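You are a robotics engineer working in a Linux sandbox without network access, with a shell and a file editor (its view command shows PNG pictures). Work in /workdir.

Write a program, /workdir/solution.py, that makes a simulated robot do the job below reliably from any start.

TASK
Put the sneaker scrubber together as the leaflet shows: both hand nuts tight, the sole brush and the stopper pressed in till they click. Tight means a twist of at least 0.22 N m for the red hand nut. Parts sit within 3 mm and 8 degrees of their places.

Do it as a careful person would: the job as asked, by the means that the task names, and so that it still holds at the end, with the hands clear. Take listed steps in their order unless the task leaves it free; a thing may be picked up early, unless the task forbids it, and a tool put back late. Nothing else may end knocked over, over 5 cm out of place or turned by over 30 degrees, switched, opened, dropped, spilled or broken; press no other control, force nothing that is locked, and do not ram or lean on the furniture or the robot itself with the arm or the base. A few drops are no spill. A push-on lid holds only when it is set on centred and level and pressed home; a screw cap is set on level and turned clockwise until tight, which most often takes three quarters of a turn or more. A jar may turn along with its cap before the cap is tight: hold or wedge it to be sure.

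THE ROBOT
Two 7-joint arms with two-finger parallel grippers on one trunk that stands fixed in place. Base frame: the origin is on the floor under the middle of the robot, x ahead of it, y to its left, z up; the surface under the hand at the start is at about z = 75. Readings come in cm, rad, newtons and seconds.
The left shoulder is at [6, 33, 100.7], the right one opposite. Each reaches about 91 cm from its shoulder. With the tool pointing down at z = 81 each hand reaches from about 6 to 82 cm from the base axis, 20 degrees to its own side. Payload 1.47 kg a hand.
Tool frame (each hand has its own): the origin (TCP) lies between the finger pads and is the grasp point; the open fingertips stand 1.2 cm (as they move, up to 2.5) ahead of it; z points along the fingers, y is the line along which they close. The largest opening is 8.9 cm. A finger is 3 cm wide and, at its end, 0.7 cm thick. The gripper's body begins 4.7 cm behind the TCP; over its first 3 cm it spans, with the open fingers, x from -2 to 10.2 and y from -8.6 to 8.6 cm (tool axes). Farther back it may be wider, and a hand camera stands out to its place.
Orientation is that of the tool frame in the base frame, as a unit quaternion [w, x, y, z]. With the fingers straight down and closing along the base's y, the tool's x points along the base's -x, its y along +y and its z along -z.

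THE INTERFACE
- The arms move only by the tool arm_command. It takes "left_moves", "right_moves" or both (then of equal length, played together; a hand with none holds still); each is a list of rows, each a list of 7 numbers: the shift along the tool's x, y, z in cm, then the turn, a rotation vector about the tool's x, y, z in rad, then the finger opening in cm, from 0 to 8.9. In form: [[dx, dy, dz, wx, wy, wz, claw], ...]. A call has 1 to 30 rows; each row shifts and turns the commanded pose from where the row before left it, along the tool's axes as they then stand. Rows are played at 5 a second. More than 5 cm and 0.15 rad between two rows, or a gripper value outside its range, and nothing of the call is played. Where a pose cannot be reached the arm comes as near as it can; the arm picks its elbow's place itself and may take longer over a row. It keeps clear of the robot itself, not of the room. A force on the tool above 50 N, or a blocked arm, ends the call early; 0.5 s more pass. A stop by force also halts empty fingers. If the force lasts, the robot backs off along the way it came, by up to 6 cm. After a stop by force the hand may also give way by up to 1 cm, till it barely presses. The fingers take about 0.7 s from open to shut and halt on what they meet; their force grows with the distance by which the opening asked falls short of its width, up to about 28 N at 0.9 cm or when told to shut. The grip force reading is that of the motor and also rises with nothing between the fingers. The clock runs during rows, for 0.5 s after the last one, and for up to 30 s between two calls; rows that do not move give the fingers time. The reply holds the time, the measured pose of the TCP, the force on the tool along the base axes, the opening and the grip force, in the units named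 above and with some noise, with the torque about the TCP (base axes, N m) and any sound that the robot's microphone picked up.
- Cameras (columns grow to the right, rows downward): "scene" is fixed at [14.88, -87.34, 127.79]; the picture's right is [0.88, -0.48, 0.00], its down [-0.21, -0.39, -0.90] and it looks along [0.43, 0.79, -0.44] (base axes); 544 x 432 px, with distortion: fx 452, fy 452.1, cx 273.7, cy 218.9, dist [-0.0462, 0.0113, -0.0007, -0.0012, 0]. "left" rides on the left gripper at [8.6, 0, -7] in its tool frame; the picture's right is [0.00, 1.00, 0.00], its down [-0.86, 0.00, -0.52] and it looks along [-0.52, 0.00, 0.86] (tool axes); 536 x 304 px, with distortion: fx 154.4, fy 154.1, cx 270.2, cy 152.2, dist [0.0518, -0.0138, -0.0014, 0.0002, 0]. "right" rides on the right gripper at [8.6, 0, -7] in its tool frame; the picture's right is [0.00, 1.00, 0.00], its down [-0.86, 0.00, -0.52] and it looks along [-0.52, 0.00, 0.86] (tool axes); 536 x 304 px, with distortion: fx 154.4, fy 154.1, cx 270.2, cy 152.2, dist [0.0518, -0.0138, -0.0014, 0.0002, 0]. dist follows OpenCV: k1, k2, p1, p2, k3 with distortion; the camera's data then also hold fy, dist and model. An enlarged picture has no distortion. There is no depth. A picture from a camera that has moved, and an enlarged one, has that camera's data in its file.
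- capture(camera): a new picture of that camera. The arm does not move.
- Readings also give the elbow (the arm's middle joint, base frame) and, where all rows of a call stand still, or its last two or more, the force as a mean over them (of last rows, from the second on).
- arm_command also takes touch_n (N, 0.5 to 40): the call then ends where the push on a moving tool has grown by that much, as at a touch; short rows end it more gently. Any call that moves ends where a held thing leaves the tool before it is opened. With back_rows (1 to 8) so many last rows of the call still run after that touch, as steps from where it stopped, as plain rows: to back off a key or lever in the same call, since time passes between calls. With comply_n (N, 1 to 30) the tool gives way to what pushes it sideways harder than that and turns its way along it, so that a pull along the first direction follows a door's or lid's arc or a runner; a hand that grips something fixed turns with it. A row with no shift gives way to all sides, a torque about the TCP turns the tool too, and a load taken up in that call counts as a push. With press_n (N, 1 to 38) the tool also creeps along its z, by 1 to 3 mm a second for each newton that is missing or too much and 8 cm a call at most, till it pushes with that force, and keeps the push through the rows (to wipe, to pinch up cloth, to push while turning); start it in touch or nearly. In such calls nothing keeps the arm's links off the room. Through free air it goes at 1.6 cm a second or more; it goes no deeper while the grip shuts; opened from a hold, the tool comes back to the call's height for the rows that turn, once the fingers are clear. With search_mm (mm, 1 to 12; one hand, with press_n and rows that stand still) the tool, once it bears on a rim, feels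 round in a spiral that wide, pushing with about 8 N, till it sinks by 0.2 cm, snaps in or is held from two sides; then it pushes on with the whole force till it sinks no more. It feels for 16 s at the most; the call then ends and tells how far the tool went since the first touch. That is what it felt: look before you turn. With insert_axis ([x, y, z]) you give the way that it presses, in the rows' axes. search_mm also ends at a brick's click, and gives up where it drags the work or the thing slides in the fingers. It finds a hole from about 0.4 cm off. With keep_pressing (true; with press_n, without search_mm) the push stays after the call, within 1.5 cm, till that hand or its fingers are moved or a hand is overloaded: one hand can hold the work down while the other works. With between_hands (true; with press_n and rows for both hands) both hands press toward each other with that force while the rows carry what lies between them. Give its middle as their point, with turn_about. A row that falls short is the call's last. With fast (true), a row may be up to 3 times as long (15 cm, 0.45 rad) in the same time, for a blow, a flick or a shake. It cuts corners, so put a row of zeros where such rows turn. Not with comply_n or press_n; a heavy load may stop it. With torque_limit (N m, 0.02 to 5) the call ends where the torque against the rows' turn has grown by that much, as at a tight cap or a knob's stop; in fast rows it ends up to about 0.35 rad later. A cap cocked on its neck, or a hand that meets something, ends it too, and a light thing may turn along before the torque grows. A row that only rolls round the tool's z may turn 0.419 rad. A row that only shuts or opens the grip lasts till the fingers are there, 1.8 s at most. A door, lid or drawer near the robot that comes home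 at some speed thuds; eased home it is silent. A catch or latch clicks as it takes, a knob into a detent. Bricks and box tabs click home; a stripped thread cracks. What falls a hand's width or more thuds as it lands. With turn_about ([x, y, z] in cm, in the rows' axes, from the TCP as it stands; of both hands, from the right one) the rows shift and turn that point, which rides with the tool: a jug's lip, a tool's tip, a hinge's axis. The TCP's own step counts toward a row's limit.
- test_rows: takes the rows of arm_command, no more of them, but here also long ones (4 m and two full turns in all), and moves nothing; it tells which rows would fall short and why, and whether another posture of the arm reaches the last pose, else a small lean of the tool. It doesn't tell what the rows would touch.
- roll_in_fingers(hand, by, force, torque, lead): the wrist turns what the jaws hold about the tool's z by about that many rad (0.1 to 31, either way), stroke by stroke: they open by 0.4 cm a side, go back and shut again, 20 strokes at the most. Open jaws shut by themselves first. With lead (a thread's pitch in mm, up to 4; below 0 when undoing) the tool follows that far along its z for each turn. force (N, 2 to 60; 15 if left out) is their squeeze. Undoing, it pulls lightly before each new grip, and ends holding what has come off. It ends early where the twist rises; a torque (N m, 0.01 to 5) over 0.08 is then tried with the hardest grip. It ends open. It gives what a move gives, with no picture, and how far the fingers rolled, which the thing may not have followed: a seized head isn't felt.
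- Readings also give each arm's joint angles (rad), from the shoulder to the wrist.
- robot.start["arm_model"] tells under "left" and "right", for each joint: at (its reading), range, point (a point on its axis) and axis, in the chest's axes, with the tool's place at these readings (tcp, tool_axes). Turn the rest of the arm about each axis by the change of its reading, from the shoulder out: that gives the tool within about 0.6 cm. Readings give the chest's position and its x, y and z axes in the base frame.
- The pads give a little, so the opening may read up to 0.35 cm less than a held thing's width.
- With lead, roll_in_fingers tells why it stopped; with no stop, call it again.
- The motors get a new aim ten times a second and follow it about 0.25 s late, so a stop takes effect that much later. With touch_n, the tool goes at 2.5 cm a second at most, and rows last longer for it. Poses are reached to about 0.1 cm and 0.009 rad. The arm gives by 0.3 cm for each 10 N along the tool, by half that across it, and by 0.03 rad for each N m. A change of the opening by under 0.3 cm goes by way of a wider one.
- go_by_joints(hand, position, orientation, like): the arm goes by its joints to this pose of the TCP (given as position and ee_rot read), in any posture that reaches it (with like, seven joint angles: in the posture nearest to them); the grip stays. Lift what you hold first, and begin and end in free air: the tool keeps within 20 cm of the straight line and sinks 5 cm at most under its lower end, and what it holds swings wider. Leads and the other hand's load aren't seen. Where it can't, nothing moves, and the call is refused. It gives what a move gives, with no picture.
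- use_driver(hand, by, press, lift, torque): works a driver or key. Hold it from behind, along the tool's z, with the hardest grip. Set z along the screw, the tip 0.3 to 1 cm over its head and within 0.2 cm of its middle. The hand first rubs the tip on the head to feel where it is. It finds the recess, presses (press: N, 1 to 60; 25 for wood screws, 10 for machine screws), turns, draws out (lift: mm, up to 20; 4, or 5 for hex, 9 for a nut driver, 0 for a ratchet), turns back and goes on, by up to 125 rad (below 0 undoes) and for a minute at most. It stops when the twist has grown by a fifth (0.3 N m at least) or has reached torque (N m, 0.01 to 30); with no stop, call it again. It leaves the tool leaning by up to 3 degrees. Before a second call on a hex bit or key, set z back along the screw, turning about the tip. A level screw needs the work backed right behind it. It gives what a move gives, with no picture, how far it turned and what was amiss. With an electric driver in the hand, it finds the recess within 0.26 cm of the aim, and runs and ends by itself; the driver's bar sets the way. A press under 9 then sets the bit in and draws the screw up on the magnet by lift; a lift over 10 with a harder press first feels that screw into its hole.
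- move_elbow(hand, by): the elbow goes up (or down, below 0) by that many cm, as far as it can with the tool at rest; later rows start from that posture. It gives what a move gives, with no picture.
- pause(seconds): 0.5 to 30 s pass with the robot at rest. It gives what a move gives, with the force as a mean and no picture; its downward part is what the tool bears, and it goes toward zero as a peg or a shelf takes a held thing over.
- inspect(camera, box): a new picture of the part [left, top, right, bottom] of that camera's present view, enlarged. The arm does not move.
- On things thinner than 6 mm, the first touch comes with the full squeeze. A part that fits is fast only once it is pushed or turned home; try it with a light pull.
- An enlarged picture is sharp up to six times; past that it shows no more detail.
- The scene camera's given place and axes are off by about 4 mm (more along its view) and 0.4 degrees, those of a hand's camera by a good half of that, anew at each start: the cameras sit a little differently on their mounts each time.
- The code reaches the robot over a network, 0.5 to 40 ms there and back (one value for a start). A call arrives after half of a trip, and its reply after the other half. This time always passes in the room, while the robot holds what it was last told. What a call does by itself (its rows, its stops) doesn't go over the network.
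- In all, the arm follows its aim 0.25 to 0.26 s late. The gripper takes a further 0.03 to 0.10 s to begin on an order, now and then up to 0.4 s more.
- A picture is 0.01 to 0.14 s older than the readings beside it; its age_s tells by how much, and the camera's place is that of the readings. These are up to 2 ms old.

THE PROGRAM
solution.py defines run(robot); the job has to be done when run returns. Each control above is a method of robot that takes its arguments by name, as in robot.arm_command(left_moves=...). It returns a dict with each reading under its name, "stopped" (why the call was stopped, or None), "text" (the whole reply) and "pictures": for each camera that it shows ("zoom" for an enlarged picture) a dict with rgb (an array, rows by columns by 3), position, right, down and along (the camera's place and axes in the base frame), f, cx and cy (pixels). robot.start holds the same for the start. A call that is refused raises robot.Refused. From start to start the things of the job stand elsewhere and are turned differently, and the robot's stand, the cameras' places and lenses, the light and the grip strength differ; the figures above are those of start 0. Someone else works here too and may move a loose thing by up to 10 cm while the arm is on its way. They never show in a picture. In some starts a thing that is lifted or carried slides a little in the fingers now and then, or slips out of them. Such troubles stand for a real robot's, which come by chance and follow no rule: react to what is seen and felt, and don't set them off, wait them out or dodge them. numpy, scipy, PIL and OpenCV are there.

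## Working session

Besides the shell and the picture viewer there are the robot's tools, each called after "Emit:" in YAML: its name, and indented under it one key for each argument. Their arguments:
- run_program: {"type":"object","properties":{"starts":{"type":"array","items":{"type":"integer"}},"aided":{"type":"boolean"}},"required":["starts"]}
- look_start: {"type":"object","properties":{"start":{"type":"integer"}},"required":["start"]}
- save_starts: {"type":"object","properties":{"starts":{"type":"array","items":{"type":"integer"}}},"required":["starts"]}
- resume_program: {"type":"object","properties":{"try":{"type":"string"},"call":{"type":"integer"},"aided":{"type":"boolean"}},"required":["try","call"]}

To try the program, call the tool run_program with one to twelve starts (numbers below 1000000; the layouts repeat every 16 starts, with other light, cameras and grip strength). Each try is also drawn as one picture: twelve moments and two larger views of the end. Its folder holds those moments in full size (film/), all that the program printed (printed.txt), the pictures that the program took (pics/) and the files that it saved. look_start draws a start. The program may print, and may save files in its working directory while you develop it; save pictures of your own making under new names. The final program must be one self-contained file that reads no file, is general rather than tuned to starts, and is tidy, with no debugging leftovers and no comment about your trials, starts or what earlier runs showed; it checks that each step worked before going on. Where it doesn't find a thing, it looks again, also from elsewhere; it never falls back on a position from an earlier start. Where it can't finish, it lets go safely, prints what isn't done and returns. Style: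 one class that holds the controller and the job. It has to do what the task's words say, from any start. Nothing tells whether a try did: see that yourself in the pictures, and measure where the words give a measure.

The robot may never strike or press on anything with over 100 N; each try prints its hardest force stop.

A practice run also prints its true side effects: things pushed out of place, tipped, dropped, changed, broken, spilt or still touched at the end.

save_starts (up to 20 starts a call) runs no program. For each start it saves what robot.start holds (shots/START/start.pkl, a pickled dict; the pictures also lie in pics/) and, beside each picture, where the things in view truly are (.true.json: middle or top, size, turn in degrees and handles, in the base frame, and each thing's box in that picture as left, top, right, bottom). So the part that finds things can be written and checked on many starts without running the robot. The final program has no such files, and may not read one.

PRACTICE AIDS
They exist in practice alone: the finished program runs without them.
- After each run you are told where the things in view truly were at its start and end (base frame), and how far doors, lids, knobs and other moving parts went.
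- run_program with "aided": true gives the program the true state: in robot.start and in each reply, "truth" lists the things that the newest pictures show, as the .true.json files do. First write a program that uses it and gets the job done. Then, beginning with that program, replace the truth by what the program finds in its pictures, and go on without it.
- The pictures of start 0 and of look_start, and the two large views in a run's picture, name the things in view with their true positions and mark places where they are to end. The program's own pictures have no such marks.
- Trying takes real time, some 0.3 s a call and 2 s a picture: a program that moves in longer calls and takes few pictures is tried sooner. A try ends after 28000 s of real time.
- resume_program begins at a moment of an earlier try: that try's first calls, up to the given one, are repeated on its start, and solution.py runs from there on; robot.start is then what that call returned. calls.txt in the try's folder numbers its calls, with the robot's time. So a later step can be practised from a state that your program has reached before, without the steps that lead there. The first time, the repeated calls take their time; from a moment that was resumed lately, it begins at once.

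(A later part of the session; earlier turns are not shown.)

```bash
cd /workdir; cat src/a_head.py
```

```text
"""Put the sneaker scrubber together in the leaflet's order.

Lengths are in cm, angles in rad, and places in the robot's base frame. A hand's
stance is (x, y, z, heading, tilt) of its TCP: the fingers lean out of the vertical
by the tilt, towards the heading, and always close along a level line. At a tilt of
45 degrees a part is pinched with the pads' lower corners, so that the hand's camera
looks straight down its bore and a spindle can pass in front of the gripper's body.
"""
from collections import namedtuple
from itertools import product
from types import SimpleNamespace

import cv2
import numpy as np
from scipy.ndimage import gaussian_filter1d, map_coordinates
from scipy.optimize import least_squares
from scipy.spatial.transform import Rotation

HANDS = {"left": 1, "right": -1}
UP = np.array([0.0, 0.0, 1.0])
TURN = 2 * np.pi
WIDEST = 8.9
BARRED = 1e3  # the cost of a way that cannot be taken

# The scrubber's base in its own frame: x runs through both spindles.
TABLE, PLATE, HEX_TOP, SPINDLE_TOP = 75.0, 80.0, 92.5, 95.0
BODY_HALF, PLATE_HALF = (14.5, 6.5), (14.1, 6.1)
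FRAME_Y, FRAME_HALF, FRAME_WALL, FRAME_TOP = 1.4, (2.05, 4.05), 0.3, 80.6
SOCKET_Y, SPINDLE_X, BORE = -4.7, 9.2, 0.67
SOLE_LENGTH, PITCH, TIGHT = 8.0, 0.125, 0.22
LEAFLET_HALF, LEAFLET_TOP, LEAFLET_LEAN = 21.0, 104.0, 0.3
CLUTTER_TOP = TABLE + 12
TILE_HALF = (15, 27)  # what a picture from high above shows of the table

# width: across the grip; floor: lowest height of the pads on the part; seat: height of
# its underside when home; fold: how often it fits in one turn (0: at any angle);
# tilts: those of the hand, in degrees, that leave room for the spindle, best first.
Kind = namedtuple("Kind", "name paint radius height width floor seat fold tilts")
STOPPER = Kind("stopper", "grey", 1.05, 2.3, 1.5, 1.2, 80.2, 0, (45, 30, 15, 0))
SOLE = Kind("sole brush", "green", 4.3, 3.0, 4.0, 0.8, 80.0, 2, (15, 0, 30))
ORANGE = Kind("orange ring", "orange", 2.4, 1.0, 4.8, 0.12, 80.4, 6, (45,))
BLACK = Kind("black brush", "grey", 4.2, 3.2, 3.4, 2.15, 81.4, 6, (45,))
YELLOW = Kind("yellow brush", "yellow", 3.9, 3.2, 3.4, 2.15, 84.6, 6, (45,))
BLUE = Kind("blue spacer", "blue", 1.4, 1.8, 2.8, 0.25, 87.8, 6, (45, 35, 28, 22, 18, 15))
WHITE = Kind("white brush", "grey", 3.6, 3.2, 3.4, 2.15, 89.6, 6, (45, 30, 22, 15))
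STEEL = Kind("steel ring", "grey", 2.0, 0.8, 4.0, 0.12, 92.8, 6, (45, 30, 22, 15, 8))
NUT = Kind("hand nut", "red", 1.7, 2.4, 3.4, 0.5, 94.4, 0, (45, 30, 22, 18, 15, 12, 6, 0))
STACK = (ORANGE, BLACK, YELLOW, BLUE, WHITE, STEEL, NUT)
WHEELS = (BLACK, YELLOW, WHITE)
KINDS = (STOPPER, SOLE) + STACK
STEPS = [(STOPPER, (0, SOCKET_Y, 0)), (SOLE, (0, FRAME_Y, 0))]
STEPS += [(kind, (x, 0, 0)) for kind in STACK for x in (SPINDLE_X, -SPINDLE_X)]

# A part as seen: at is the middle of its footprint, and rest is how it lies.
Part = namedtuple("Part", "kind at yaw rest score")
UPRIGHT, LYING, INVERTED = range(3)

# Painted cross-sections: the heights between which they hold, their sides, and how strictly.
SECTIONS = {(NUT, UPRIGHT): ((0.9, 2.2), (3.15, 3.35), 4),
            (SOLE, UPRIGHT): ((0.1, 2.4), (SOLE.width, SOLE_LENGTH), 2),
            (SOLE, LYING): ((0.1, 3.9), (SOLE.height, SOLE_LENGTH), 2)}

# Round parts that can come to lie on their sides: the cylinders (radius, from, to) that they are made of.
PROFILES = {STOPPER: ((0.6, 0, 0.8), (1.05, 0.8, 1.1), (0.75, 1.1, 2.3)), BLUE: ((1.4, 0, 1.8),),
            ORANGE: ((2.4, 0, 1.0),), NUT: ((1.1, 0, 0.8), (1.6, 0.8, 2.25))}

# Round parts that fit only one way up: the radii of the circles on their undersides.
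UNDERSIDES = {STOPPER: (0.54,), NUT: (0.42, 1.1)}

# The stances that a hand goes through with one part.
Way = namedtuple("Way", "over low grasp lifted above home")

# Hue, its spread, and the least saturation.
PAINTS = {"red": (-2, 10, 0.35), "orange": (19, 10, 0.3), "yellow": (45, 13, 0.3),
          "green": (132, 25, 0.2), "teal": (186, 20, 0.2), "blue": (224, 16, 0.25)}

# The hand's camera in the tool frame; the columns are its right, down and along.
CAMERA_AT = np.array([8.55, 0.0, -7.0])
CAMERA_AXES = np.array([[0, 1, 0], [-0.8562, 0, -0.5166], [-0.5166, 0, 0.8562]]).T


# ---------------------------------------------------------------- geometry

def wrap(angle, period=TURN):
    return (angle + period / 2) % period - period / 2


def spin(angle):
    """Rotation matrix about the vertical."""
    return Rotation.from_rotvec(angle * UP).as_matrix()


def to_world(frame, points):
    """Points given in a frame (x, y, yaw) that stands on the floor."""
    return np.asarray(points, float) @ spin(frame[2]).T + [frame[0], frame[1], 0]


def to_frame(frame, points):
    return (np.asarray(points, float) - [frame[0], frame[1], 0]) @ spin(frame[2])


def attitude(heading, tilt):
    """The tool's axes, as columns, for one heading and tilt or arrays of them."""
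    heading, tilt = np.broadcast_arrays(heading, tilt)
    ch, sh, ct, st = np.cos(heading), np.sin(heading), np.cos(tilt), np.sin(tilt)
    x, z = np.stack([ct * ch, ct * sh, st], -1), np.stack([st * ch, st * sh, -ct], -1)
    return np.stack([x, np.cross(z, x), z], -1)


def lean(kind):
    """How far the axis of a part on its side is out of the upright."""
    return np.radians(100 if kind.name == STOPPER.name else 90)


def best_first(parts):
    return sorted(parts, key=lambda part: -part.score)


def overlaps(part, others):
    return any(np.linalg.norm(part.at - other.at) < 0.7 * (part.kind.radius + other.kind.radius) for other in others)


def rectangle(half, centre_y, count):
    """Points on a level rectangle's sides, and their outward normals."""
    normals = np.repeat([[1.0, 0, 0], [-1, 0, 0], [0, -1, 0], [0, 1, 0]], count, 0)
    along = np.tile(np.linspace(-0.85, 0.85, count), 4)[:, None]
    return (normals + along * np.cross(UP, normals)) * [*half, 0] + [0, centre_y, 0], normals


def base_edges(eye):
    """Edge points of the base as seen from eye, with normals from dark to bright."""
    plate, plate_out = rectangle(PLATE_HALF, 0, 24)
    outer, outer_out = rectangle(np.add(FRAME_HALF, FRAME_WALL), FRAME_Y, 10)
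    inner, inner_out = rectangle(FRAME_HALF, FRAME_Y, 10)
    frame, normals = np.vstack([outer[:30], inner]), np.vstack([outer_out[:30], -inner_out])
    frame[:, 2] = np.where(((eye - frame) * normals).sum(1) > 0, PLATE, FRAME_TOP)
    rim = np.array([spin(a)[:, 0] for a in np.arange(16) * np.pi / 8])
    socket = BORE * rim + [0, SOCKET_Y, FRAME_TOP]
    return np.vstack([plate + PLATE * UP, frame, socket]), np.vstack([-plate_out, normals, rim])
```

```bash
cd /workdir; sed -n 1,420p src/d_job.py
```

```text
class ScrubberAssembly:
    """Finds the kit, plans each hand's way and fits the parts one after another."""

    # Joint angles of a parked arm; the second posture keeps the left elbow away from a wall.
    EASY = (-0.28, -0.68, 0.26, 2.41, 0.23, 0.89, -0.13)
    TUCKED = (-0.62, -0.76, 0.5, 2.4, 0.51, 0.98, -0.35)
    OUTSETS = (("left", EASY), ("right", EASY), ("left", TUCKED))
    CLEAR = SPINDLE_TOP + 2.5
    DETOUR = 20  # the cost of setting a part down on the way

    def __init__(self, robot):
        self.robot = robot
        self.reading = robot.start
        self.arms, self.aim, self.stance, self.opening = {}, {}, {}, {}
        for hand in HANDS:
            self.arms[hand] = {key: np.array(value, float) for key, value in robot.start["arm_model"][hand].items()}
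            self.arms[hand].update(chest=np.array(robot.start["chest position"]),
                                   chest_axes=np.transpose(robot.start["chest axes"]))
            self.stance[hand], self.opening[hand] = np.zeros(5), 8.0
            self.resync(hand)
        self.mounts = {hand: np.zeros(6) for hand in HANDS}
        self.white = {}
        self.base = self.leaflet = self.wall = self.clutter = self.route = None
        self.parts, self.berths, self.snags, self.todo = [], [], [], list(STEPS)
        self.turned, self.last_seen = {}, np.array([55.0, 0.0])

    # ------------------------------------------------------------ moving

    def sense(self, hand, name):
        return np.array(self.reading[f"{hand}_{name}"], float)

    def pose(self, hand):
        return self.sense(hand, "position"), Rotation.from_quat(np.roll(self.sense(hand, "ee_rot"), -1)).as_matrix()

    def resync(self, hand):
        """Take the measured pose as the commanded one, as the robot does after a stop."""
        tcp, tool = self.aim[hand] = self.pose(hand)
        heading = self.stance[hand][3]
        heading += wrap(np.arctan2(tool[0, 1], -tool[1, 1]) - heading)
        self.stance[hand] = np.array([*tcp, heading, np.arcsin(tool[2, 0])])

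    def move(self, hand, *goals, opening=None, step=4.0, swing=0.14, still=0, exact=True, **guard):
        """Go straight from stance to stance.

        Gives False at a guard's stop and, if it need not be exact, at the end of the arm's
        reach. Any other stop raises; a blocked arm first backs off along its way.
        """
        self.opening[hand] = opening = float(self.opening[hand] if opening is None else opening)
        way, rows, heard = [self.stance[hand]], [], ""
        for goal in goals:
            change = goal - way[-1]
            count = int(max(np.linalg.norm(change[:3]) / step, np.linalg.norm(change[3:]) / swing)) + 1
            way.extend(np.linspace(way[-1], goal, count + 1)[1:])
        for point in way[1:]:
            tcp, tool = self.aim[hand]
            # The robot rounds each row, so the remainder is carried into the next one.
            shift = np.round((point[:3] - tcp) @ tool, 2)
            turn = np.round(Rotation.from_matrix(tool.T @ attitude(*point[3:])).as_rotvec(), 3)
            self.aim[hand] = tcp + tool @ shift, tool @ Rotation.from_rotvec(turn).as_matrix()
            rows.append([*shift.tolist(), *turn.tolist(), opening])
        self.stance[hand] = way[-1]
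        rows += [[0.0] * 6 + [opening]] * still
        for first in range(0, len(rows), 30):
            self.reading = self.robot.arm_command(**{hand + "_moves": rows[first:first + 30]}, **guard)
            heard = self.reading["text"] = heard + self.reading["text"]
            stopped = self.reading["stopped"] or ""
            if stopped or "out of reach" in heard:
                self.resync(hand)
                if "asked" in stopped if stopped else not exact:
                    return False
                if "blocked" in stopped and exact:
                    reached = np.argmin(np.linalg.norm((way - self.stance[hand]) * [1, 1, 1, 20, 20], axis=1))
                    self.move(hand, way[max(reached - 6, 0)], step=step, exact=False)
                raise RuntimeError(stopped or "a pose was out of reach")
        return True

    def rise(self, hand, z, **options):
        """Lift the TCP straight up to z, or as near as the arm gets, unless it is higher already."""
        goal = self.stance[hand].copy()
        goal[2] = z
        return self.stance[hand][2] >= z or self.move(hand, goal, exact=False, **options)

    def park(self, hand, posture=EASY):
        """Bring an empty hand out of the way, with its elbow up and its wrist mid-range."""
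        home = np.array([46.0, 31.0 * HANDS[hand], 110.0, 0.0, 0.5])
        tool = attitude(*home[3:])
        if abs(self.sense(hand, "joint angles") - posture).max() < 0.08:
            return
        self.rise(hand, 104.0)
        for share in (0.15, 0.4, 1):  # at the end of its reach, an arm can only rise as it draws in
            if self.stance[hand][2] < self.CLEAR + 3:
                goal = self.stance[hand] + (home - self.stance[hand]) * [share, share, 0.8, share, share]
                self.move(hand, goal, step=0.5, exact=False, touch_n=8)
        if self.stance[hand][2] < self.CLEAR + 3:
            raise RuntimeError(f"the {hand} hand does not get clear of the spindles")
        try:
            self.reading = self.robot.go_by_joints(
                hand=hand, position=home[:3].tolist(), like=list(posture),
                orientation=np.roll(Rotation.from_matrix(tool).as_quat(), 1).tolist())
        except self.robot.Refused:
            self.move(hand, home)
        self.stance[hand], self.aim[hand] = home, (home[:3], tool)
        if self.reading["stopped"]:
            self.resync(hand)
            raise RuntimeError(self.reading["stopped"])

    def park_hands(self):
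        for hand in HANDS:
            self.park(hand)

    def use(self, hand):
        """Leave the table to one hand."""
        self.park("right" if hand == "left" else "left")

    # ------------------------------------------------------------ looking

    def snap(self, hand, box):
        """An enlarged picture from a hand, its colours relative to the table's."""
        picture = self.robot.inspect(camera=hand, box=[float(edge) for edge in box])["pictures"]["zoom"]
        white = self.white.setdefault(hand, np.median(picture["rgb"], (0, 1)) + 1.0)
        tcp, tool = self.pose(hand)
        return mounted(dict(picture, rgb=np.float32(picture["rgb"] / white), hand=hand, tcp=tcp, tool=tool),
                       self.mounts[hand])

    def look(self, hand, point, radius):
        """An enlarged picture of what lies within radius of a point."""
        tcp, tool = self.pose(hand)
        camera = mounted(dict(self.robot.start["pictures"][hand], tcp=tcp, tool=tool), self.mounts[hand])
        size = np.array(camera["rgb"].shape[1::-1])
        depth = (point - camera["eye"]) @ camera["axes"][:, 2]
        half = size * np.clip(radius * camera["f"] / depth / size[1], 1 / 12, 0.49)
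        middle = np.clip(project(camera, point), half, size - half - 0.01)
        return self.snap(hand, [*(middle - half), *(middle + half)])

    def spot(self, hand, kind, point, within):
        """A close look for a standing part whose underside should be near a point."""
        found = find_parts(self.look(hand, point + kind.height * UP, kind.radius + within), kind, point, within)
        return found[0] if found else None

    def examine(self, hand, kind, point, within):
        """A close look for a loose part near a point, whichever way up it is."""
        view = self.look(hand, point + kind.height * UP, kind.radius + within)
        found = [part for rest in (UPRIGHT, LYING) for part in find_parts(view, kind, point, within, rest)]
        part = next((part for part in best_first(found) if part.score > 0.4), None)
        if part and kind is SOLE:
            return with_bristles(view, part)
        return with_underside(view, part) if part and part.rest == UPRIGHT and kind in UNDERSIDES else part

    def overlook(self, x, y):
        """A picture of a stretch of the table from high above."""
        hand, ahead = "left" if y > 5 else "right", max(x - 76, 0)
        self.use(hand)
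        self.rise(hand, 104.0)
        self.move(hand, stance([x - ahead, y, 117 + ahead / 7], 0.0, 0.26 + ahead / 42, CAMERA_AT),
                  opening=WIDEST, still=3)
        return dict(self.snap(hand, [170, 48, 372, 165]), middle=np.array([x - 1, y, 0]))

    def room(self, points):
        """Level distance from whatever does not belong to the kit."""
        distances, grid = self.clutter
        cells = np.moveaxis((points[..., :2] - grid.origin) * grid.scale, -1, 0)
        return map_coordinates(distances, cells, order=1, mode="nearest")

    def plausible(self, part):
        """Whether a part can lie where it seems to: not in the leaflet's print, the base or other things."""
        if self.clutter and self.room(part.at[None]) < 0.3:
            return False
        along, across, _ = to_frame(self.base, part.at)
        behind, aside, _ = to_frame(self.leaflet, part.at)
        if abs(along) > BODY_HALF[0] or abs(across) > BODY_HALF[1]:
            return part.at[2] < PLATE and (behind < 0 or abs(aside) > LEAFLET_HALF)
        fixture = np.hypot(abs(along) - SPINDLE_X, across) < 4 or np.hypot(along, across - SOCKET_Y) < 1.5
        return part.at[2] > TABLE and not fixture

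    def note_parts(self, views, levels):
        """Put the loose parts that the views show on the list, in place of what was there."""
        found = [part for view in views for kind in KINDS if self.needed(kind) for z in levels
                 for part in find_parts(view, kind, at_height(view["middle"], z), TILE_HALF)]
        fresh = [part for part in self.parts if part.rest != UPRIGHT]
        for part in best_first(found):
            if part.score > 0.45 and self.plausible(part) and not overlaps(part, fresh):
                fresh.append(part)
        self.parts = fresh + [part for part in self.parts if not overlaps(part, fresh)]

    def note_lying(self, view, kind):
        """Add a part that lies on its side to the list, if a close look bears out what the view suggests."""
        hints = [part for z in (TABLE, PLATE)
                 for part in find_parts(view, kind, at_height(view["middle"], z), TILE_HALF, LYING)
                 if self.plausible(part) and not overlaps(part, self.parts)]
        seen = [self.examine(view["hand"], kind, hint.at, 1.0) for hint in best_first(hints)[:4]]
        self.parts += best_first(part for part in seen if part and part.score > 0.45)[:1]

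    def survey(self):
        """Find the base, the leaflet and the parts, and calibrate both cameras on the base."""
        spots = [(58, 30), (75, 30), (40, 30), (58, -40), (40, -40), (40, -3), (58, -3), (75, -3), (75, -40)]
        tiles = [self.overlook(x, y) for x, y in spots]
        score, base = find_base(tiles)
        if score < 0.25:
            raise RuntimeError("the base is not in sight")
        middle, views = to_world(base, PLATE * UP), []
        for hand in ("right", "left"):
            self.use(hand)
            away = middle - self.arms[hand]["point"][0]
            for turn, tilt, z in ((-0.8, 0.4, 111.0), (0.0, 0.78, 114.0), (0.0, 0.3, 118.0), (0.8, 0.4, 111.0)):
                heading = np.arctan2(away[1], away[0]) + turn * HANDS[hand]
                self.move(hand, stance(at_height(middle - [6, 0, 0], z), heading, tilt, CAMERA_AT), still=5)
                views.append(self.look(hand, middle, 11))
        base, mounts, agreeing = fit_base(views, base, self.mounts, (14, 6, 2.5, 2), True)
        if agreeing < 50:
            raise RuntimeError("the base could not be measured")
        self.base, self.mounts = base, mounts
        tiles = [mounted(tile, mounts[tile["hand"]]) for tile in tiles]
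        self.leaflet = find_leaflet(tiles, base)
        self.parts = []
        self.note_parts(tiles, [TABLE])
        self.berths += [part.at for part in self.parts] + [to_world(base, TABLE * UP)]
        self.wall, self.clutter = find_wall(tiles, self.berths), find_clutter(tiles, self.berths, self.parts)
        self.park("left")

    def needed(self, kind):
        return sum(wanted is kind and place not in self.turned for wanted, place in self.todo)

    def loose(self, kind):
        """The likeliest parts of a kind, as many as are still needed."""
        return best_first(part for part in self.parts if part.kind is kind)[:self.needed(kind)]

    def forget(self, part):
        self.parts = [other for other in self.parts if other is not part]
        self.last_seen = part.at

    def search(self, kind):
        """Look over the table, from where a part was last seen outwards, until none of a kind is missing."""
        near = np.clip(self.last_seen[:2], (36, -52), (88, 26))
        spots = [(x, y) for x in (36, 50, 63, 76, 88) for y in (-42, -18, 6, 26)]
        for x, y in [near] + sorted(spots, key=lambda spot: np.linalg.norm((spot - near) * [2, 1])):
            if len(self.loose(kind)) == self.needed(kind):
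                break
            view = self.overlook(x, y)
            self.note_parts([view], [TABLE, PLATE])
            if len(self.loose(kind)) < self.needed(kind):
                self.note_lying(view, kind)
            self.park_hands()

    def base_in_place(self):
        """Whether a parked hand still sees the base where it was measured."""
        for hand in ("right", "left"):
            view = self.look(hand, to_world(self.base, PLATE * UP), 11)
            base, _, agreeing = fit_base([view], self.base, self.mounts, (5, 2.5, 2), False)
            if agreeing > 50 and abs((base - self.base) * [1, 1, SPINDLE_X]).max() < 0.2:
                return True
        return False

    # ------------------------------------------------------------ planning

    def posts(self, part=None, place=None):
        """Upright cylinders (x, y, radius, top) to avoid, but for one part and one place."""
        posts = [[*other.at[:2], other.kind.radius, other.at[2] + other.kind.height]
                 for other in self.parts if not (part and other.at is part.at)]
        posts += [[*to_world(self.base, at)[:2], 0.7, SPINDLE_TOP] for kind, at in STEPS if kind is NUT and at != place]
        posts += [[*to_world(self.base, at)[:2], kind.radius, kind.seat + kind.height]
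                  for kind, at in STEPS if at != place and (kind, at) not in self.todo]
        return np.array(posts)

    def hazard(self, hand, joints, stances, shape, posts):
        """Cost of postures: it grows near obstacles and the arm's limits, and is huge at them."""
        arm, idle = self.arms[hand], "right" if hand == "left" else "left"
        tcp, tool, axes, points = chain(arm, joints)
        centres, radii = balls(tcp, tool, axes, points, shape)
        x, y, z = centres.transpose(2, 0, 1)[..., None]
        along, across, height = to_frame(self.base, centres).transpose(2, 0, 1)
        behind, aside, _ = to_frame(self.leaflet, centres).transpose(2, 0, 1)
        gaps = np.min([
            outside(self.room(centres), height - CLUTTER_TOP),
            outside(np.hypot(x - posts[:, 0], y - posts[:, 1]) - posts[:, 2], z - posts[:, 3]).min(2),
            outside(abs(along) - BODY_HALF[0], abs(across) - BODY_HALF[1], height - PLATE),
            outside(0.95 * (LEAFLET_LEAN * (height - TABLE) - behind) - 0.5,
                    abs(aside) - LEAFLET_HALF - 0.5, height - LEAFLET_TOP),
            outside(x - 53, 21 - y * HANDS[idle], 106 - z)[..., 0],
            self.wall - 0.5 - y[..., 0]], 0) - radii
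        slack = np.minimum(joints - arm["range"][:, 0], arm["range"][:, 1] - joints)
        limbs = np.linalg.norm(points[:, [3, 4, 4]] - points[:, [1, 3, 1]], axis=2)
        spare = limbs @ [1, 1, -1]
        lost = np.linalg.norm(tcp - stances[:, :3], axis=1) > 0.3
        cost = (np.maximum(2 - gaps, 0) ** 2).sum(1) + (np.maximum(2.5 - 5 * slack, 0) ** 2).sum(1)
        cost += 0.3 * np.maximum(5 - spare, 0) ** 2 + 20 * np.maximum(0.5 - gaps.min(1), 0)
        cost += 3 * np.maximum(3.5 - gaps[:, -1], 0) ** 2  # the elbow's way is the least certain
        return cost + BARRED * ((gaps.min(1) < -0.15) | (slack.min(1) < 0.15) | (spare < 1.2) | lost)

    def rehearse(self, hand, joints, start, goals, shape, posts, steps):
        """Simulate straight moves, one per row of goals; gives the last joints and the costs."""
        joints, worst, travel = np.broadcast_to(joints, (len(goals), 7)), 0, 0
        for share in np.arange(1, steps + 1) / steps:
            stances = start + share * (goals - start)
            before, joints = joints, follow(self.arms[hand], joints, stances)
            travel = travel + abs(joints - before).sum(1)
            worst = np.maximum(worst, self.hazard(hand, joints, stances, shape, posts))
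        return joints, worst + 0.2 * travel

    def reachable(self, hand, stances):
        """Ask the robot itself whether it can follow a way."""
        way = np.vstack([self.stance[hand], stances])
        way = np.vstack([np.linspace(a, b, 4, endpoint=False) for a, b in zip(way, way[1:])] + [way[-1]])
        tools = attitude(way[:, 3], way[:, 4])
        rows = [[*((b[:3] - a[:3]) @ tool).tolist(), *Rotation.from_matrix(tool.T @ then).as_rotvec().tolist(), 5.0]
                for a, b, tool, then in zip(way, way[1:], tools, tools[1:])]
        return "short" not in self.robot.test_rows(**{hand + "_moves": rows})["text"]

    def regrip(self, hand, joints, start, part, point, yaws):
        """Costs of gripping a part for the roll that rights it, if it is left on its side at a point."""
        shape, posts = hand_shape(WIDEST if part.kind.fold == 2 else loose_grip(part.kind)), self.posts(part)
        tcps, costs = at_height(point, [self.CLEAR + 3, TABLE + 3]), []
        for turn, tilt in np.radians([[0, -35], [180, 55]]):
            over, grasp = (stance(tcp, wrap(yaws + turn), tilt, np.zeros(3)) for tcp in tcps)
            turned, cost = self.rehearse(hand, joints, start, over, shape, posts, 10)
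            costs.append(cost + self.rehearse(hand, turned, over, grasp, shape, posts, 4)[1])
        return np.min(costs, 0)

    def routes(self, outset, part, place):
        """The best ways to take a part and bring it to its place or to one on the table.

        The outset is a hand and the parked posture that it starts from, or None for where it is.
        """
        hand, posture = outset
        kind, goal, final = part.kind, to_world(self.base, place), (part.kind, place) in STEPS
        heights = (PLATE + 7, self.CLEAR) if final and kind not in STACK else (self.CLEAR,)
        pick, tilts, offsets, tops = (np.repeat(column, len(heights), 0) for column in grips(part))
        tilt, offset, height = tilts[:, 0], offsets[:, 0], np.resize(heights, len(pick))
        compromise = (np.radians(kind.tilts[0]) - tilt) * (part.rest == UPRIGHT)
        over = stance(at_height(part.at, height), pick, np.maximum(tilt + np.clip(compromise, 0, 0.25), 0.25), offset)
        low, grasp = (stance(part.at + z * UP, pick, tilt, offset) for z in (4, 0))
        wide, posts = hand_shape(loose_grip(kind)), self.posts(part)
        joints = posture or self.sense(hand, "joint angles")
        joints, cost = self.rehearse(hand, joints, self.stance[hand], over, wide, posts, 10)
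        lowered, descent = self.rehearse(hand, joints, over, low, wide, posts, 5)
        cost += descent + self.rehearse(hand, lowered, low, grasp, wide, posts, 2)[1]
        cost += 8 * abs(compromise) + 4 * (posture is self.TUCKED) - 0.1 * HANDS[hand] * (goal[1] + part.at[1])
        idle = (tilts[:, 0] == tilts[:, 1]) * (np.linalg.norm((goal - part.at)[:2]) < 3)
        cost += 0 if final else self.DETOUR * (4 - 3 * tops[:, 2] ** 7 + idle)
        # Where a grip went wrong, the next one differs from it and leads to the open table first.
        for snag in self.snags:
            if np.linalg.norm(part.at - snag.source) < 2.5:
                cost += 2 * self.DETOUR * (final + np.exp(-4 * np.hypot(pick - snag.pick, tilt - snag.tilt) ** 2))

        fold = kind.fold * (part.rest == UPRIGHT)
        period = TURN / (fold or 12)
        turns = wrap(self.base[2] - part.yaw, period) * (fold > 0) + period * np.arange(-9, 10)
        index, turn = (a.ravel() for a in np.meshgrid(np.argsort(cost)[:32], turns))
        keep = (abs(pick[index] + turn) < 3.3) & (cost[index] < BARRED)
        index, put = index[keep], (pick[index] + turn)[keep]
        if not len(index):
            return []
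        above, home = (stance(at_height(goal, z), put, tilts[index, 1], offsets[index, 1])
                       for z in (height[index], lowest_hold(kind) if final else TABLE))
        joints, carry = self.rehearse(hand, joints[index], over[index], above, wide, posts, 10)
        cost = cost[index] + carry + self.rehearse(hand, joints, above, home, wide, self.posts(part, place), 4)[1]
        if part.rest != UPRIGHT:
            x, y, z = tops[index].T
            next_grip = self.regrip(hand, joints, above, part, goal, put + np.arctan2(y, x))
            cost += (abs(z) < 0.4) * np.minimum(next_grip - self.DETOUR, 2 * self.DETOUR)
        return [SimpleNamespace(hand=hand, source=part.at, kind=kind, place=place, final=final, cost=cost[k],
                                rest=part.rest, tilt=tilt[i], offset=offset[i], pick=pick[i], put=put[k],
                                posture=posture, way=Way(over[i], low[i], grasp[i], over[i], above[k], home[k]))
                for k in np.argsort(cost)[:12] for i in [index[k]] if cost[k] < BARRED]

    def choose(self, routes):
        """The cheapest route that the robot can follow."""
        for route in sorted(routes, key=lambda route: route.cost):
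            if route.posture:
                self.park(route.hand, route.posture)
            if self.reachable(route.hand, route.way):
                return route
        raise RuntimeError("no hand has a free way")

    def open_places(self, part):
        """The roomiest places for a part between the spots where the kit was laid out."""
        spots = np.array([(one + other) / 2 for one in self.berths for other in self.berths])
        places, posts = to_frame(self.base, spots), self.posts(part)
        room = np.min([outside(*(abs(places[:, :2]) - BODY_HALF).T) - 3, -to_frame(self.leaflet, spots)[:, 0] - 6,
                       (np.linalg.norm(spots[:, None, :2] - posts[:, :2], axis=2) - posts[:, 2]).min(1)], 0)
        merit = np.minimum(room, part.kind.radius + 4) - 0.05 * np.linalg.norm(spots[:, :2] - (45, 0), axis=1)
        for _ in range(3):
            best = np.argmax(merit)
            if room[best] > part.kind.radius:
                yield (*places[best, :2], 0)
            merit[np.linalg.norm(spots - spots[best], axis=1) < 10] = -np.inf

    def options(self, outsets, part, place):
        """Routes to a part's place or, if it lies awkwardly for that, out to the open table."""
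        routes = [route for outset in outsets if part.rest == UPRIGHT for route in self.routes(outset, part, place)]
        if all(route.cost > self.DETOUR for route in routes):
            kind = part.kind._replace(tilts=(30, 45, 38, 22, 15, 8, 0))
            if part.kind is SOLE:
                shapes = [dict(radius=SOLE.width / 2, width=width) for width in (SOLE.width, SOLE_LENGTH)]
            else:
                shapes = [{} if part.rest == UPRIGHT else dict(width=2 * kind.radius, floor=0.15)]
            for outset, shape, spot in product(outsets, shapes, self.open_places(part)):
                routes += self.routes(outset, part._replace(kind=kind._replace(**shape)), spot)
        return routes

    def strokes(self, hand, place):
        """The best ways for one hand to turn a nut, from the heading pick back to the heading put."""
        nut, shape = to_world(self.base, place), hand_shape(loose_grip(NUT))
        grid = np.meshgrid(np.arange(-30, 181, 15), (60, 90, 120, 180), (0, 15, 25, 35))
        pick, sweep, tilt = (np.radians(a.ravel()) for a in grid)
        offset = grip_offset(NUT, tilt)
        way = [stance(at_height(nut, z), heading, tilt, offset) for z, heading in
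               ((self.CLEAR + 1, pick), (NUT.seat, pick), (NUT.seat, pick - sweep), (self.CLEAR + 3, pick - sweep))]
        joints, start, cost = self.sense(hand, "joint angles"), self.stance[hand], 25 / sweep
        for goals, steps in zip(way, (10, 1, 14, 1)):
            joints, more = self.rehearse(hand, joints, start, goals, shape, self.posts(place=place), steps)
            start, cost = goals, cost + more
        return [SimpleNamespace(hand=hand, source=None, kind=NUT, place=place, cost=cost[i], tilt=tilt[i],
                                rest=UPRIGHT, offset=offset[i], pick=pick[i], put=pick[i] - sweep[i],
                                posture=None, way=[goals[i] for goals in way])
                for i in np.argsort(cost)[:6] if cost[i] < BARRED]

    # ------------------------------------------------------------ handling

    def bring(self, point, heading, **options):
        """Move the hand at work so that the underside of its part comes to a point."""
```

```bash
cd /workdir; sed -n 420,704p src/d_job.py
```

```text
        """Move the hand at work so that the underside of its part comes to a point."""
        route = self.route
        return self.move(route.hand, stance(point, heading, route.tilt, route.offset), **options)

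    def target(self, z):
        return at_height(to_world(self.base, self.route.place), z)

    def held_at(self):
        tcp, tool = self.pose(self.route.hand)
        return tcp + tool @ self.route.offset

    def holding(self):
        route = self.route
        misfit = abs(self.sense(route.hand, "gripper_width") - route.kind.width)
        return self.opening[route.hand] == 0 and misfit < (0.45 if route.rest == UPRIGHT else 1.3)

    def approach(self, kind, place):
        """Bring a hand over a part of the kind, look at it and settle the route."""
        if not self.loose(kind):
            raise RuntimeError("none is in sight")
        side = to_world(self.base, place)[1] - self.base[1]
        for part in sorted(self.loose(kind), key=lambda part: -side * part.at[1]):
            routes = self.options(self.OUTSETS, part, place)
            if routes:
                break
        self.forget(part)
        self.route = route = self.choose(routes)
        self.move(route.hand, route.way.over, opening=loose_grip(route.kind), still=3)
        seen = self.examine(route.hand, kind, part.at, 4.0)
        if not seen:
            raise RuntimeError("it is not where it was")
        if kind in WHEELS:  # they look alike either way up
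            seen = seen._replace(rest=part.rest)
        if seen.rest != part.rest:
            self.parts.append(seen)
            raise RuntimeError("it lies another way up than it seemed from afar")
        self.route = self.choose(self.options([(route.hand, None)], seen, place))
        return seen

    def pick(self, part):
        """Go down over a part, make sure that it is still there, and grip it."""
        route, kind = self.route, part.kind
        hand = route.hand
        strayed = all(np.linalg.norm(berth - part.at) > 1.5 for berth in self.berths)
        self.move(hand, route.way.over, opening=loose_grip(route.kind), step=3)
        free = self.move(hand, route.way.low, step=3, still=3, **({"touch_n": 6} if strayed else {}))
        if free and part.rest == UPRIGHT:
            seen = self.spot(hand, kind, part.at, 1.2)
            if not seen or (kind.fold and abs(wrap(seen.yaw - part.yaw, TURN / kind.fold)) > 0.12):
                raise RuntimeError("it is not where it was")
            if kind.fold == 6 or np.linalg.norm(seen.at - part.at) > 0.3:
                route.source = seen.at
        free = free and self.bring(route.source, route.pick, step=0.4, still=3, touch_n=5)
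        if not free:
            # A part that leans on another is met early; it can still be taken to the open table.
            if route.final or self.held_at()[2] > route.source[2] + 1.5:
                raise RuntimeError("the hand met something")
            self.rise(hand, self.stance[hand][2] + 0.2)
        self.move(hand, opening=0, still=3)
        if not self.holding():
            if not free and kind in WHEELS and part.rest == UPRIGHT:  # no hub stands out
                self.parts.append(part._replace(rest=INVERTED))
            raise RuntimeError("the grip missed")
        tcp, tool = self.pose(hand)
        route.offset = (route.source - tcp) @ tool * [1, 0, 1]

    def line_up(self):
        """Hover just over the place, and measure how the part sits in the fingers."""
        route = self.route
        hand, kind = route.hand, route.kind
        z = SPINDLE_TOP + 1.0 if kind in STACK else PLATE + 2.0
        self.bring(self.target(z + 1.5), route.put, step=1.5)
        if not self.bring(self.target(z), route.put, step=0.5, still=4, touch_n=6) or not self.holding():
            raise RuntimeError("it has slid in the fingers")
        seen = self.spot(hand, kind, self.held_at(), 1.2)
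        if seen and (kind.fold == 6 or np.linalg.norm(seen.at - self.held_at()) > 0.35):
            tcp, tool = self.pose(hand)
            route.offset = (seen.at - tcp) @ tool
        if seen and kind.fold == 6:
            route.put += wrap(self.base[2] - seen.yaw, TURN / 6)
        self.bring(self.target(z - 0.3), route.put, step=0.3, still=2, touch_n=6)

    def thread(self):
        """Lower a bored part down its spindle, easing it wherever it catches."""
        route = self.route
        low, nudge, twist, last = lowest_hold(route.kind), np.zeros(3), 0.0, np.inf
        for attempt in range(8):
            for z, step in ((max(low - 0.3, HEX_TOP - 1), 0.25), (low - 0.2, 0.45)):
                if self.held_at()[2] > z and not self.bring(self.target(z) + nudge, route.put + twist, step=step,
                                                            still=1, touch_n=min(8 + 2 * attempt, 12)):
                    break
            height = self.held_at()[2]
            if not self.holding():
                raise RuntimeError("it slipped out of the fingers")
            # A part that has slid down in the fingers meets its seat early, each time at the same height.
            if height < low + 0.2 or (route.kind is not NUT and height < low + 1.2 and abs(height - last) < 0.12):
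                return
            self.move(route.hand, still=4)
            if height > SPINDLE_TOP - 0.6:
                nudge = 0.07 * np.sqrt(attempt) * spin(2.4 * attempt)[:, 0]
            else:
                nudge = np.clip(nudge + 0.02 * at_height(self.sense(route.hand, "force"), 0), -0.2, 0.2)
                twist = np.radians(4) * (attempt // 2) * (-1) ** attempt
            self.bring(self.target(height + 0.4) + nudge, route.put + twist, step=0.2)
            last = height
        raise RuntimeError("it does not go down the spindle")

    def press(self):
        """Push the stopper or the sole brush home until it clicks."""
        route = self.route
        hand = route.hand
        self.bring(self.target(route.kind.seat - 0.5), route.put, step=0.12, still=2, touch_n=10)
        if "snap" not in self.reading["text"]:
            self.reading = self.robot.arm_command(**{hand + "_moves": [[0.0] * 7] * 3}, press_n=15, search_mm=5,
                                                  insert_axis=(-self.aim[hand][1][2]).tolist())
            self.resync(hand)
        if "snap" not in self.reading["text"]:
            raise RuntimeError("it did not click")

    def set_down(self, goal):
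        """Lower the hand towards a stance until its part rests, and let go."""
        self.move(self.route.hand, goal + [0, 0, 3, 0, 0], step=3)
        self.move(self.route.hand, goal - [0, 0, 0.1, 0, 0], step=0.3, still=1, touch_n=4)
        self.last_seen = self.held_at()
        self.release()

    def release(self):
        route = self.route
        width = np.clip(self.sense(route.hand, "gripper_width") + 0.4, loose_grip(route.kind), WIDEST)
        self.move(route.hand, opening=width, still=1)
        self.rise(route.hand, self.CLEAR + 4, step=2.5)

    def seated(self):
        """Whether the part is seen on its spindle from straight above."""
        route = self.route
        for z in (112.5, 116.0, 120.0):
            self.move(route.hand, stance(self.target(z), route.put, route.tilt, CAMERA_AT), still=2, exact=False)
            if self.spot(route.hand, route.kind, self.target(route.kind.seat), 0.6):
                return True
        return False

    def sweep(self, heading, sink=0.0, swing=0.13, **options):
        """Swing the hand round the nut to a heading, ending at the height that its thread has reached."""
        route, start = self.route, self.stance[self.route.hand]
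        z = max(NUT.seat - PITCH * self.turned[route.place] / TURN, NUT.seat - 0.85) - sink
        count = int(abs(heading - start[3]) / swing) + 1
        begin = start[3], start[2] + (attitude(*start[3:]) @ route.offset)[2]
        headings, heights = np.linspace(begin, (heading, z), count + 1)[1:].T
        return self.move(route.hand, *stance(self.target(heights), headings, route.tilt, route.offset), **options)

    def twist(self):
        """The torque with which the nut holds against being tightened."""
        hand = self.route.hand
        lever = (self.sense(hand, "position") - self.target(0)) / 100
        return (self.sense(hand, "ft_torque") + np.cross(lever, self.sense(hand, "force")))[2]

    def snug(self):
        """Go on turning the gripped nut in small steps; whether its twist is then well over tight."""
        route, twists = self.route, [0.0, 0.0]
        while min(twists[-2:]) < 1.5 * TIGHT and self.stance[route.hand][3] > route.put:
            self.sweep(self.stance[route.hand][3] - 0.05, still=2)
            twists.append(self.twist())
        return np.sort(twists)[-2] > 1.4 * TIGHT

    def stroke(self, start, end, limit):
        """Grip the nut at one heading and turn it towards another; whether it has become tight."""
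        route = self.route
        hand, turned = route.hand, self.turned[route.place]
        self.sweep(start, still=1)
        self.move(hand, opening=0, still=1)
        if not self.holding():
            del self.turned[route.place]
            raise RuntimeError("the nut is not on the spindle")
        sink = PITCH * (start - end) / TURN + 0.08 * (turned < TURN)
        free = self.sweep(end, sink, 0.13 if turned < 5.5 * TURN else 0.08, torque_limit=limit)
        self.turned[route.place] = max(turned + start - self.stance[hand][3], 0.0)
        tight = not free and end < start and self.snug()
        self.move(hand, opening=loose_grip(NUT), still=1)
        return tight

    def screw(self, place):
        """Turn a nut down for as long as the arm keeps its posture; True once it is tight."""
        self.park_hands()
        self.route = route = self.choose([stroke for hand in HANDS for stroke in self.strokes(hand, place)])
        hand = route.hand
        self.move(hand, route.way[0], opening=loose_grip(NUT))
        if not self.move(hand, route.way[1], step=0.5, still=2, touch_n=5):
            raise RuntimeError("the hand met something")
        tight, postures = False, []
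        while not tight and (not postures or np.ptp(postures, axis=0).max() < 0.2):
            if self.turned[place] > 12 * TURN:
                raise RuntimeError("the nut does not tighten")
            tight = self.stroke(route.pick, route.put, 1.1 * TIGHT)
            postures.append(self.sense(hand, "joint angles"))
        if tight and self.turned[place] < 4 * TURN:
            self.stroke(route.put, route.pick, 4 * TIGHT)
            raise RuntimeError("the nut jammed before it was down")
        self.release()
        return tight

    def put_back(self):
        """Return a part that is still in the fingers to where it lay; False if it is gone or caught."""
        route = self.route
        if route.source is None or not self.holding():
            return False
        if not self.rise(route.hand, route.way.above[2], step=0.5, touch_n=8):
            return False
        self.move(route.hand, route.way.over, route.way.low, step=3)
        self.set_down(stance(route.source, route.pick, route.tilt, route.offset))
        return True

    def clear_hands(self):
        """After a setback, empty the hand at work and park both, as far as that can be done."""
        steps = [self.put_back, self.release] if self.route else []
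        for step in steps + [lambda hand=hand: self.park(hand) for hand in HANDS]:
            try:
                step()
            except (RuntimeError, self.robot.Refused) as setback:
                print(f"Clearing the hands: {setback}")

    # ------------------------------------------------------------ the job

    def fit(self, kind, place):
        """Fetch a part and put it in its place; False if it was only righted or moved into the open."""
        self.search(kind)
        self.pick(self.approach(kind, place))
        route = self.route
        self.move(route.hand, route.way.lifted, route.way.above, step=3)
        if not route.final:
            self.set_down(route.way.home)
            self.snags = []
            return False
        try:
            self.line_up()
            if kind in STACK:
                self.thread()
            else:
                self.press()
        except RuntimeError:
            # A part that got away over its spindle may well have slid down it.
            if kind not in STACK or self.put_back():
                raise
        self.release()
        if kind in STACK and not self.seated():
            raise RuntimeError("it is not seen on its spindle")
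        self.route = None
        return True

    def install(self, kind, place):
        """One go at having a part in its place; True once it is."""
        self.park_hands()
        if self.base is None or not self.base_in_place():
            self.survey()
        if place not in self.turned and not self.fit(kind, place):
            return False
        if kind is NUT:
            self.turned.setdefault(place, 0.0)
            while not self.screw(place):
                pass
        return True

    def attempt(self, kind, place):
        self.route = None
        try:
            return self.install(kind, place)
        except (RuntimeError, self.robot.Refused) as setback:
            print(f"{kind.name}: {setback}")
            if self.route and self.route.source is not None:
                self.snags.append(self.route)
            self.clear_hands()
            return False

    def work(self):
        for hand in HANDS:
            self.rise(hand, 111.0)
        while self.todo and any(self.attempt(*self.todo[0]) for _ in range(14)):
            self.todo.pop(0)
        self.route = None
        self.clear_hands()


def run(robot):
    job = ScrubberAssembly(robot)
    job.work()
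    print("Not done: " + ", ".join(kind.name for kind, _ in job.todo) if job.todo else "The scrubber is assembled.")
```

```bash
cd /workdir; cat src/c_arm.py; cat dev/hook.py; ls dev; ls runs | tail -30
```

```text
# ---------------------------------------------------------------- arms and hands

def fingertip(opening):
    """How far the fingertips stand ahead of the TCP."""
    return np.sqrt(5.5 ** 2 - (opening / 2 - 0.9) ** 2) - 3.004


def grip_offset(kind, tilt):
    """The middle of a held part's underside, in the tool frame."""
    inset = 1.5 * (1 - tilt / (np.pi / 4)) ** 1.5
    level = np.stack([inset, 0 * inset, 0 * inset - kind.floor], -1)
    return np.einsum("...i,...ij->...j", level, attitude(0, tilt)) + [-1.5, 0, fingertip(kind.width)]


def rolling_offsets(part, tilts):
    """The same before and after a quarter roll, with the pads just clear of the table both times."""
    kind, downs = part.kind, -attitude(0, tilts)[:, 2]
    middles = np.roll([kind.radius, kind.height / 2], part.rest == INVERTED)
    depths = abs(downs) @ [1.5, 0, fingertip(kind.width)] + kind.floor - middles
    return np.linalg.pinv(downs) @ depths + middles[:, None] * downs


def grips(part):
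    """The ways to hold a part, as four arrays.

    They are the hand's heading, its tilts and the part's offsets at picking up and at
    putting down, and where the part's top points if it is put down at heading 0.
    """
    kind, headings = part.kind, np.radians(np.arange(-170, 171, 5))
    crosswise = kind.fold == 2 and kind.width < SOLE_LENGTH
    if kind.fold == 2:
        headings = wrap(part.yaw + np.radians([-90, 90] if crosswise else [0, 180]))
    holds = [([tilt] * 2, [grip_offset(kind, tilt)] * 2) for tilt in np.radians(kind.tilts)]
    if kind.fold == 6 and part.rest == INVERTED:
        # A wheel is held by its rim and let go just past standing on it, so that it tips over.
        tilts = np.radians([65, -53])
        holds.append((tilts, np.einsum("ni,nij->nj", [[0, 0, -2.6], [3.6, 0, -5.2]], attitude(0, tilts))))
    elif part.rest != UPRIGHT and not crosswise:
        rolls = np.radians([[-35], [65]]) + lean(kind) * np.array([[0, 1], [0, -1]])
        holds += [(tilts, rolling_offsets(part, tilts)) for tilts in np.vstack([rolls, rolls[:, ::-1]])]
    pick, tilts, offsets = map(np.array, zip(*[(heading, *hold) for heading, hold in product(headings, holds)]))
    top = Rotation.from_euler("yz", [(0, lean(kind), np.pi)[part.rest], part.yaw]).apply(UP)
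    tops = np.einsum("nij,nj->ni", attitude(0, tilts[:, 1]), top @ attitude(pick, tilts[:, 0]))
    if kind.fold == 6 and part.rest == LYING:  # either end will do as the top
        tops *= np.sign(tops @ [-1, 0, 3])[:, None]
    return pick, tilts, offsets, tops


def loose_grip(kind):
    """The opening at which the fingers pass a part freely."""
    return min(kind.width + 1.3, WIDEST)


def lowest_hold(kind):
    """How low a part's underside can be held before a spindle's tip nears the camera."""
    return max(kind.seat, SPINDLE_TOP - 12.2 - kind.floor) if kind in STACK else kind.seat


def stance(point, heading, tilt, offset):
    """The stance(s) that bring a point of the tool frame, offset, to a point of the room."""
    heading, tilt = np.broadcast_arrays(heading, tilt)
    tcp = point - np.einsum("...ij,...j->...i", attitude(heading, tilt), offset)
    return np.concatenate([tcp, heading[..., None], tilt[..., None]], -1)


def at_height(point, z):
    return np.multiply(point, [1, 1, 0]) + np.multiply.outer(z, UP)


def hand_shape(opening):
    """Balls (x, y, z, radius) in the tool frame that cover the gripper and its camera."""
    tip, pad = fingertip(opening), opening / 2
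    finger = [[x, pad + 0.55, tip - back, 0.75] for x in (-0.9, 0.9) for back in (0.6, 2.0, 3.4)]
    finger += [[0, pad + 1.6, tip - 5.2, 1.7], [0, 3.6 + 0.82 * pad, tip - 7.3, 1.7], [0, 4, -7, 2]]
    body = [[0.4, 0, -7, 2.8], [0, 0, -10, 4], [0, 0, -14, 4.3], [0, 0, -19, 4.7], [0, 0, -24, 5.2],
            [-4.3, 0, -10, 2.2], [9, 0, -8.3, 2.2], [6.2, 0, -10.5, 1.3]]
    return np.vstack([finger, np.multiply(finger, [1, -1, 1, 1]), body])


def chain(arm, joints):
    """TCP, tool axes, joint axes and joint points for rows of joint angles."""
    turn, shift, axes, points = np.tile(arm["chest_axes"], (len(joints), 1, 1)), arm["chest"], [], []
    for axis, point, angle in zip(arm["axis"], arm["point"], (joints - arm["at"]).T):
        axes.append(turn @ axis)
        points.append(turn @ point + shift)
        turn = turn @ Rotation.from_rotvec(np.outer(angle, axis)).as_matrix()
        shift = points[-1] - turn @ point
    return turn @ arm["tcp"] + shift, turn @ arm["tool_axes"].T, np.stack(axes, 1), np.stack(points, 1)


def follow(arm, joints, stances):
    """The least change of the joints towards nearby stances, as the arm itself makes it."""
    wanted = attitude(stances[:, 3], stances[:, 4])
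    for _ in range(3):
        tcp, tool, axes, points = chain(arm, joints)
        effect = np.concatenate([np.cross(axes, tcp[:, None] - points) / 100, axes], 2)
        error = np.hstack([(stances[:, :3] - tcp) / 100, np.cross(tool, wanted, axis=1).sum(2) / 2])
        step = effect @ np.linalg.solve(effect.transpose(0, 2, 1) @ effect + 1e-5 * np.eye(6), error[..., None])
        joints = joints + np.clip(step[..., 0], -0.4, 0.4)
    return joints


def balls(tcp, tool, axes, points, shape):
    """Centres and radii of the balls that cover a hand, its wrist, its forearm and its elbow."""
    wrist = np.array([[0, 2, 4.6], [0, -2, 4.6], [0, -6, 4.6], [-6, -5, 4.8], [-12, -2.5, 5.2], [-18, 0, 5.8]])
    links = np.array([[0, 0.45, 0.55, 3.8], [0.72, 0.28, 0, 8.5], [1, 0, 0, 10.5]])
    centres = [tcp[:, None] + shape[:, :3] @ tool.transpose(0, 2, 1),
               points[:, [4]] + wrist[:, :2] @ axes[:, 4:6], links[:, :3] @ points[:, [3, 4, 6]]]
    return np.concatenate(centres, 1), np.concatenate([shape[:, 3], wrist[:, 2], links[:, 3]])


def outside(*lengths):
    """Distance from a block, given the signed distances from its faces."""
    return np.sqrt(sum(np.maximum(length, 0) ** 2 for length in lengths))




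# ======== development hook ========
import pickle, time as _time
np.set_printoptions(precision=2, suppress=True, linewidth=200)
_log = open('log.txt', 'w')
def _p(job, *a): print('%7.1f' % job.reading['time'], '#%d' % job.robot.n, *a, file=_log, flush=True)
class _Robot:
    def __init__(s, r): s.r = r; s.start = r.start; s.Refused = r.Refused; s.n = 0; s.truth = r.start.get('truth')
    def __getattr__(s, name):
        def call(**k):
            s.n += 1
            try: out = getattr(s.r, name)(**k)
            except s.Refused as e: _p(s.job, 'REFUSED', name, e); raise
            if out.get('truth'): s.truth = out['truth']
            ex = [l.replace('the force on the tool changed by as much as was asked','TOUCH').split('; the commanded')[0][:170] for l in out['text'].split('\n') if l and not l.startswith(('left_', 'right_', 'chest', 'time', 'stops so', 'every row', 'left joints', 'right joints'))]
            if ex and name != 'inspect': _p(s.job, '   >', name, ex)
            return out
        return call
def _wrap(name, after):
    f = getattr(ScrubberAssembly, name)
    def g(s, *a, **k):
        try: r = f(s, *a, **k)
        except RuntimeError as e:
            if not hasattr(e, 'told'): e.told = 1; _p(s, '!!! SETBACK in', name, e, [s.reading[h + '_gripper_width'] for h in HANDS])
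            raise
        after(s, r, *a); return r
    setattr(ScrubberAssembly, name, g)
def _snap(s, v, *a):
    d = dict(v); d['white'] = s.white[v['hand']]; d['rgb'] = np.uint8(np.round(v['rgb'] * d['white'])); d['truth'] = s.robot.truth
    d['base'] = s.base; d['mounts'] = s.mounts
    pickle.dump(d, open('v%04d.pkl' % s.robot.n, 'wb'))
def _spot(s, r, hand, kind, point, *a):
    pickle.dump((kind.name, point, a), open('s%04d.pkl' % s.robot.n, 'wb'))
    _p(s, '  spot', kind.name, point, *((r.at - point, 'yaw %.1f score %.2f' % (np.degrees(r.yaw), r.score), ['', 'LYING', 'INVERTED'][r.rest]) if r else ('NONE',)))
def _state(tag):
    def f(s, r, *a):
        h = s.route.hand
        _p(s, ' ', tag, s.held_at() - (to_world(s.base, s.todo[0][1]) if s.base is not None else 0), 'F', s.sense(h, 'force'), 'w', s.sense(h, 'gripper_width'), 'q', s.sense(h, 'joint angles'))
    return f
def _choose(s, r, *a): _p(s, 'route', r.kind.name, r.hand + 'T' * (r.posture is s.TUCKED), *([] if not r.posture else ['dq %.2f' % abs(s.sense(r.hand, 'joint angles') - r.posture).max()]), 'cost %.1f' % r.cost, 'tilt/pick/put', np.degrees([r.tilt, r.pick, r.put]).round(), '' if getattr(r, 'final', 1) else ('DETOUR', to_world(s.base, r.place)))
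def _survey(s, r, *a):
    if len(a[0]) > 1: _p(s, 'base', s.base, 'leaflet', s.leaflet, s.mounts)
    _p(s, [(p.kind.name, *p.at[:2].round(1).tolist(), round(float(p.score), 2)) for p in s.parts])
def _save(s, r, *a):
    if not r: return
    d = {k: v for k, v in s.__dict__.items() if k not in ('robot', 'route', 'parts', 'todo', 'reading', 'snags') and not callable(v)}
    d['parts'] = [dict(p._asdict(), kind=p.kind.name) for p in s.parts]; d['left'] = len(s.todo) - 1
    pickle.dump(d, open('state%04d.pkl' % s.robot.n, 'wb')); _p(s, 'DONE', a[0].name)
_wrap('snap', _snap); _wrap('spot', _spot); _wrap('examine', _spot); _wrap('choose', _choose); _wrap('note_parts', _survey); _wrap('install', _save)
for _n in ('line_up', 'thread', 'press', 'screw'): _wrap(_n, _state(_n))
def _bring(s, r, *a):
    if not r: _p(s, '     stop at', s.held_at() - s.target(0), 'F', s.sense(s.route.hand, 'force'))
_wrap('bring', _bring); _wrap('twist', lambda s, r: _p(s, '      twist %.2f' % r, 'w', s.sense(s.route.hand, 'gripper_width')))
_wrap('sweep', lambda s, r, *a: len(a) > 1 and _p(s, '   sweep %.2f' % (s.turned[s.route.place] / TURN), 'z %.2f' % s.held_at()[2], 'T', s.sense(s.route.hand, 'ft_torque'), 'F', s.sense(s.route.hand, 'force'), 'w', s.sense(s.route.hand, 'gripper_width'), s.sense(s.route.hand, 'joint angles')))
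_fit = fit_base
def fit_base(views, base, *a):
    r = _fit(views, base, *a); print('          fit_base', (r[0] - base) * [1, 1, 57.3], r[2], file=_log); return r
_init = ScrubberAssembly.__init__
def _newinit(s, robot):
    r = _Robot(robot); r.job = s; _init(s, r); pickle.dump(r.truth, open('truth.pkl', 'wb'))
ScrubberAssembly.__init__ = _newinit
RUNS
cal.py
cal_inc.py
chain.py
e1.py
e2.py
e3.py
e4.py
e5.py
e6.py
e7.py
e8.py
ed.py
hook.py
kin.py
lib0.py
main.py
moved.py
rescore.py
show.py
sole.py
sole2.py
stats.py
tp.py
tv.py
tw.py
util.py
why.py
why2.py
wr.py
x_drop.py
x_flip.py
x_sole.py
x_tumble.py
x_wrist.py
z1.py
z2.py
z3.py
z4.py
z5.py
z6.py
z7.py
z8.py
z9.py
022_start2
022_start4
022_start7
023_start33
023_start45
024_start33
024_start45
025_start32
025_start34
025_start35
025_start38
025_start39
025_start40
025_start41
025_start42
025_start43
025_start44
025_start46
025_start47
026_start0
026_start10
026_start4
026_start41
026_start7
027_start0
027_start10
027_start31
027_start4
027_start41
027_start7
```

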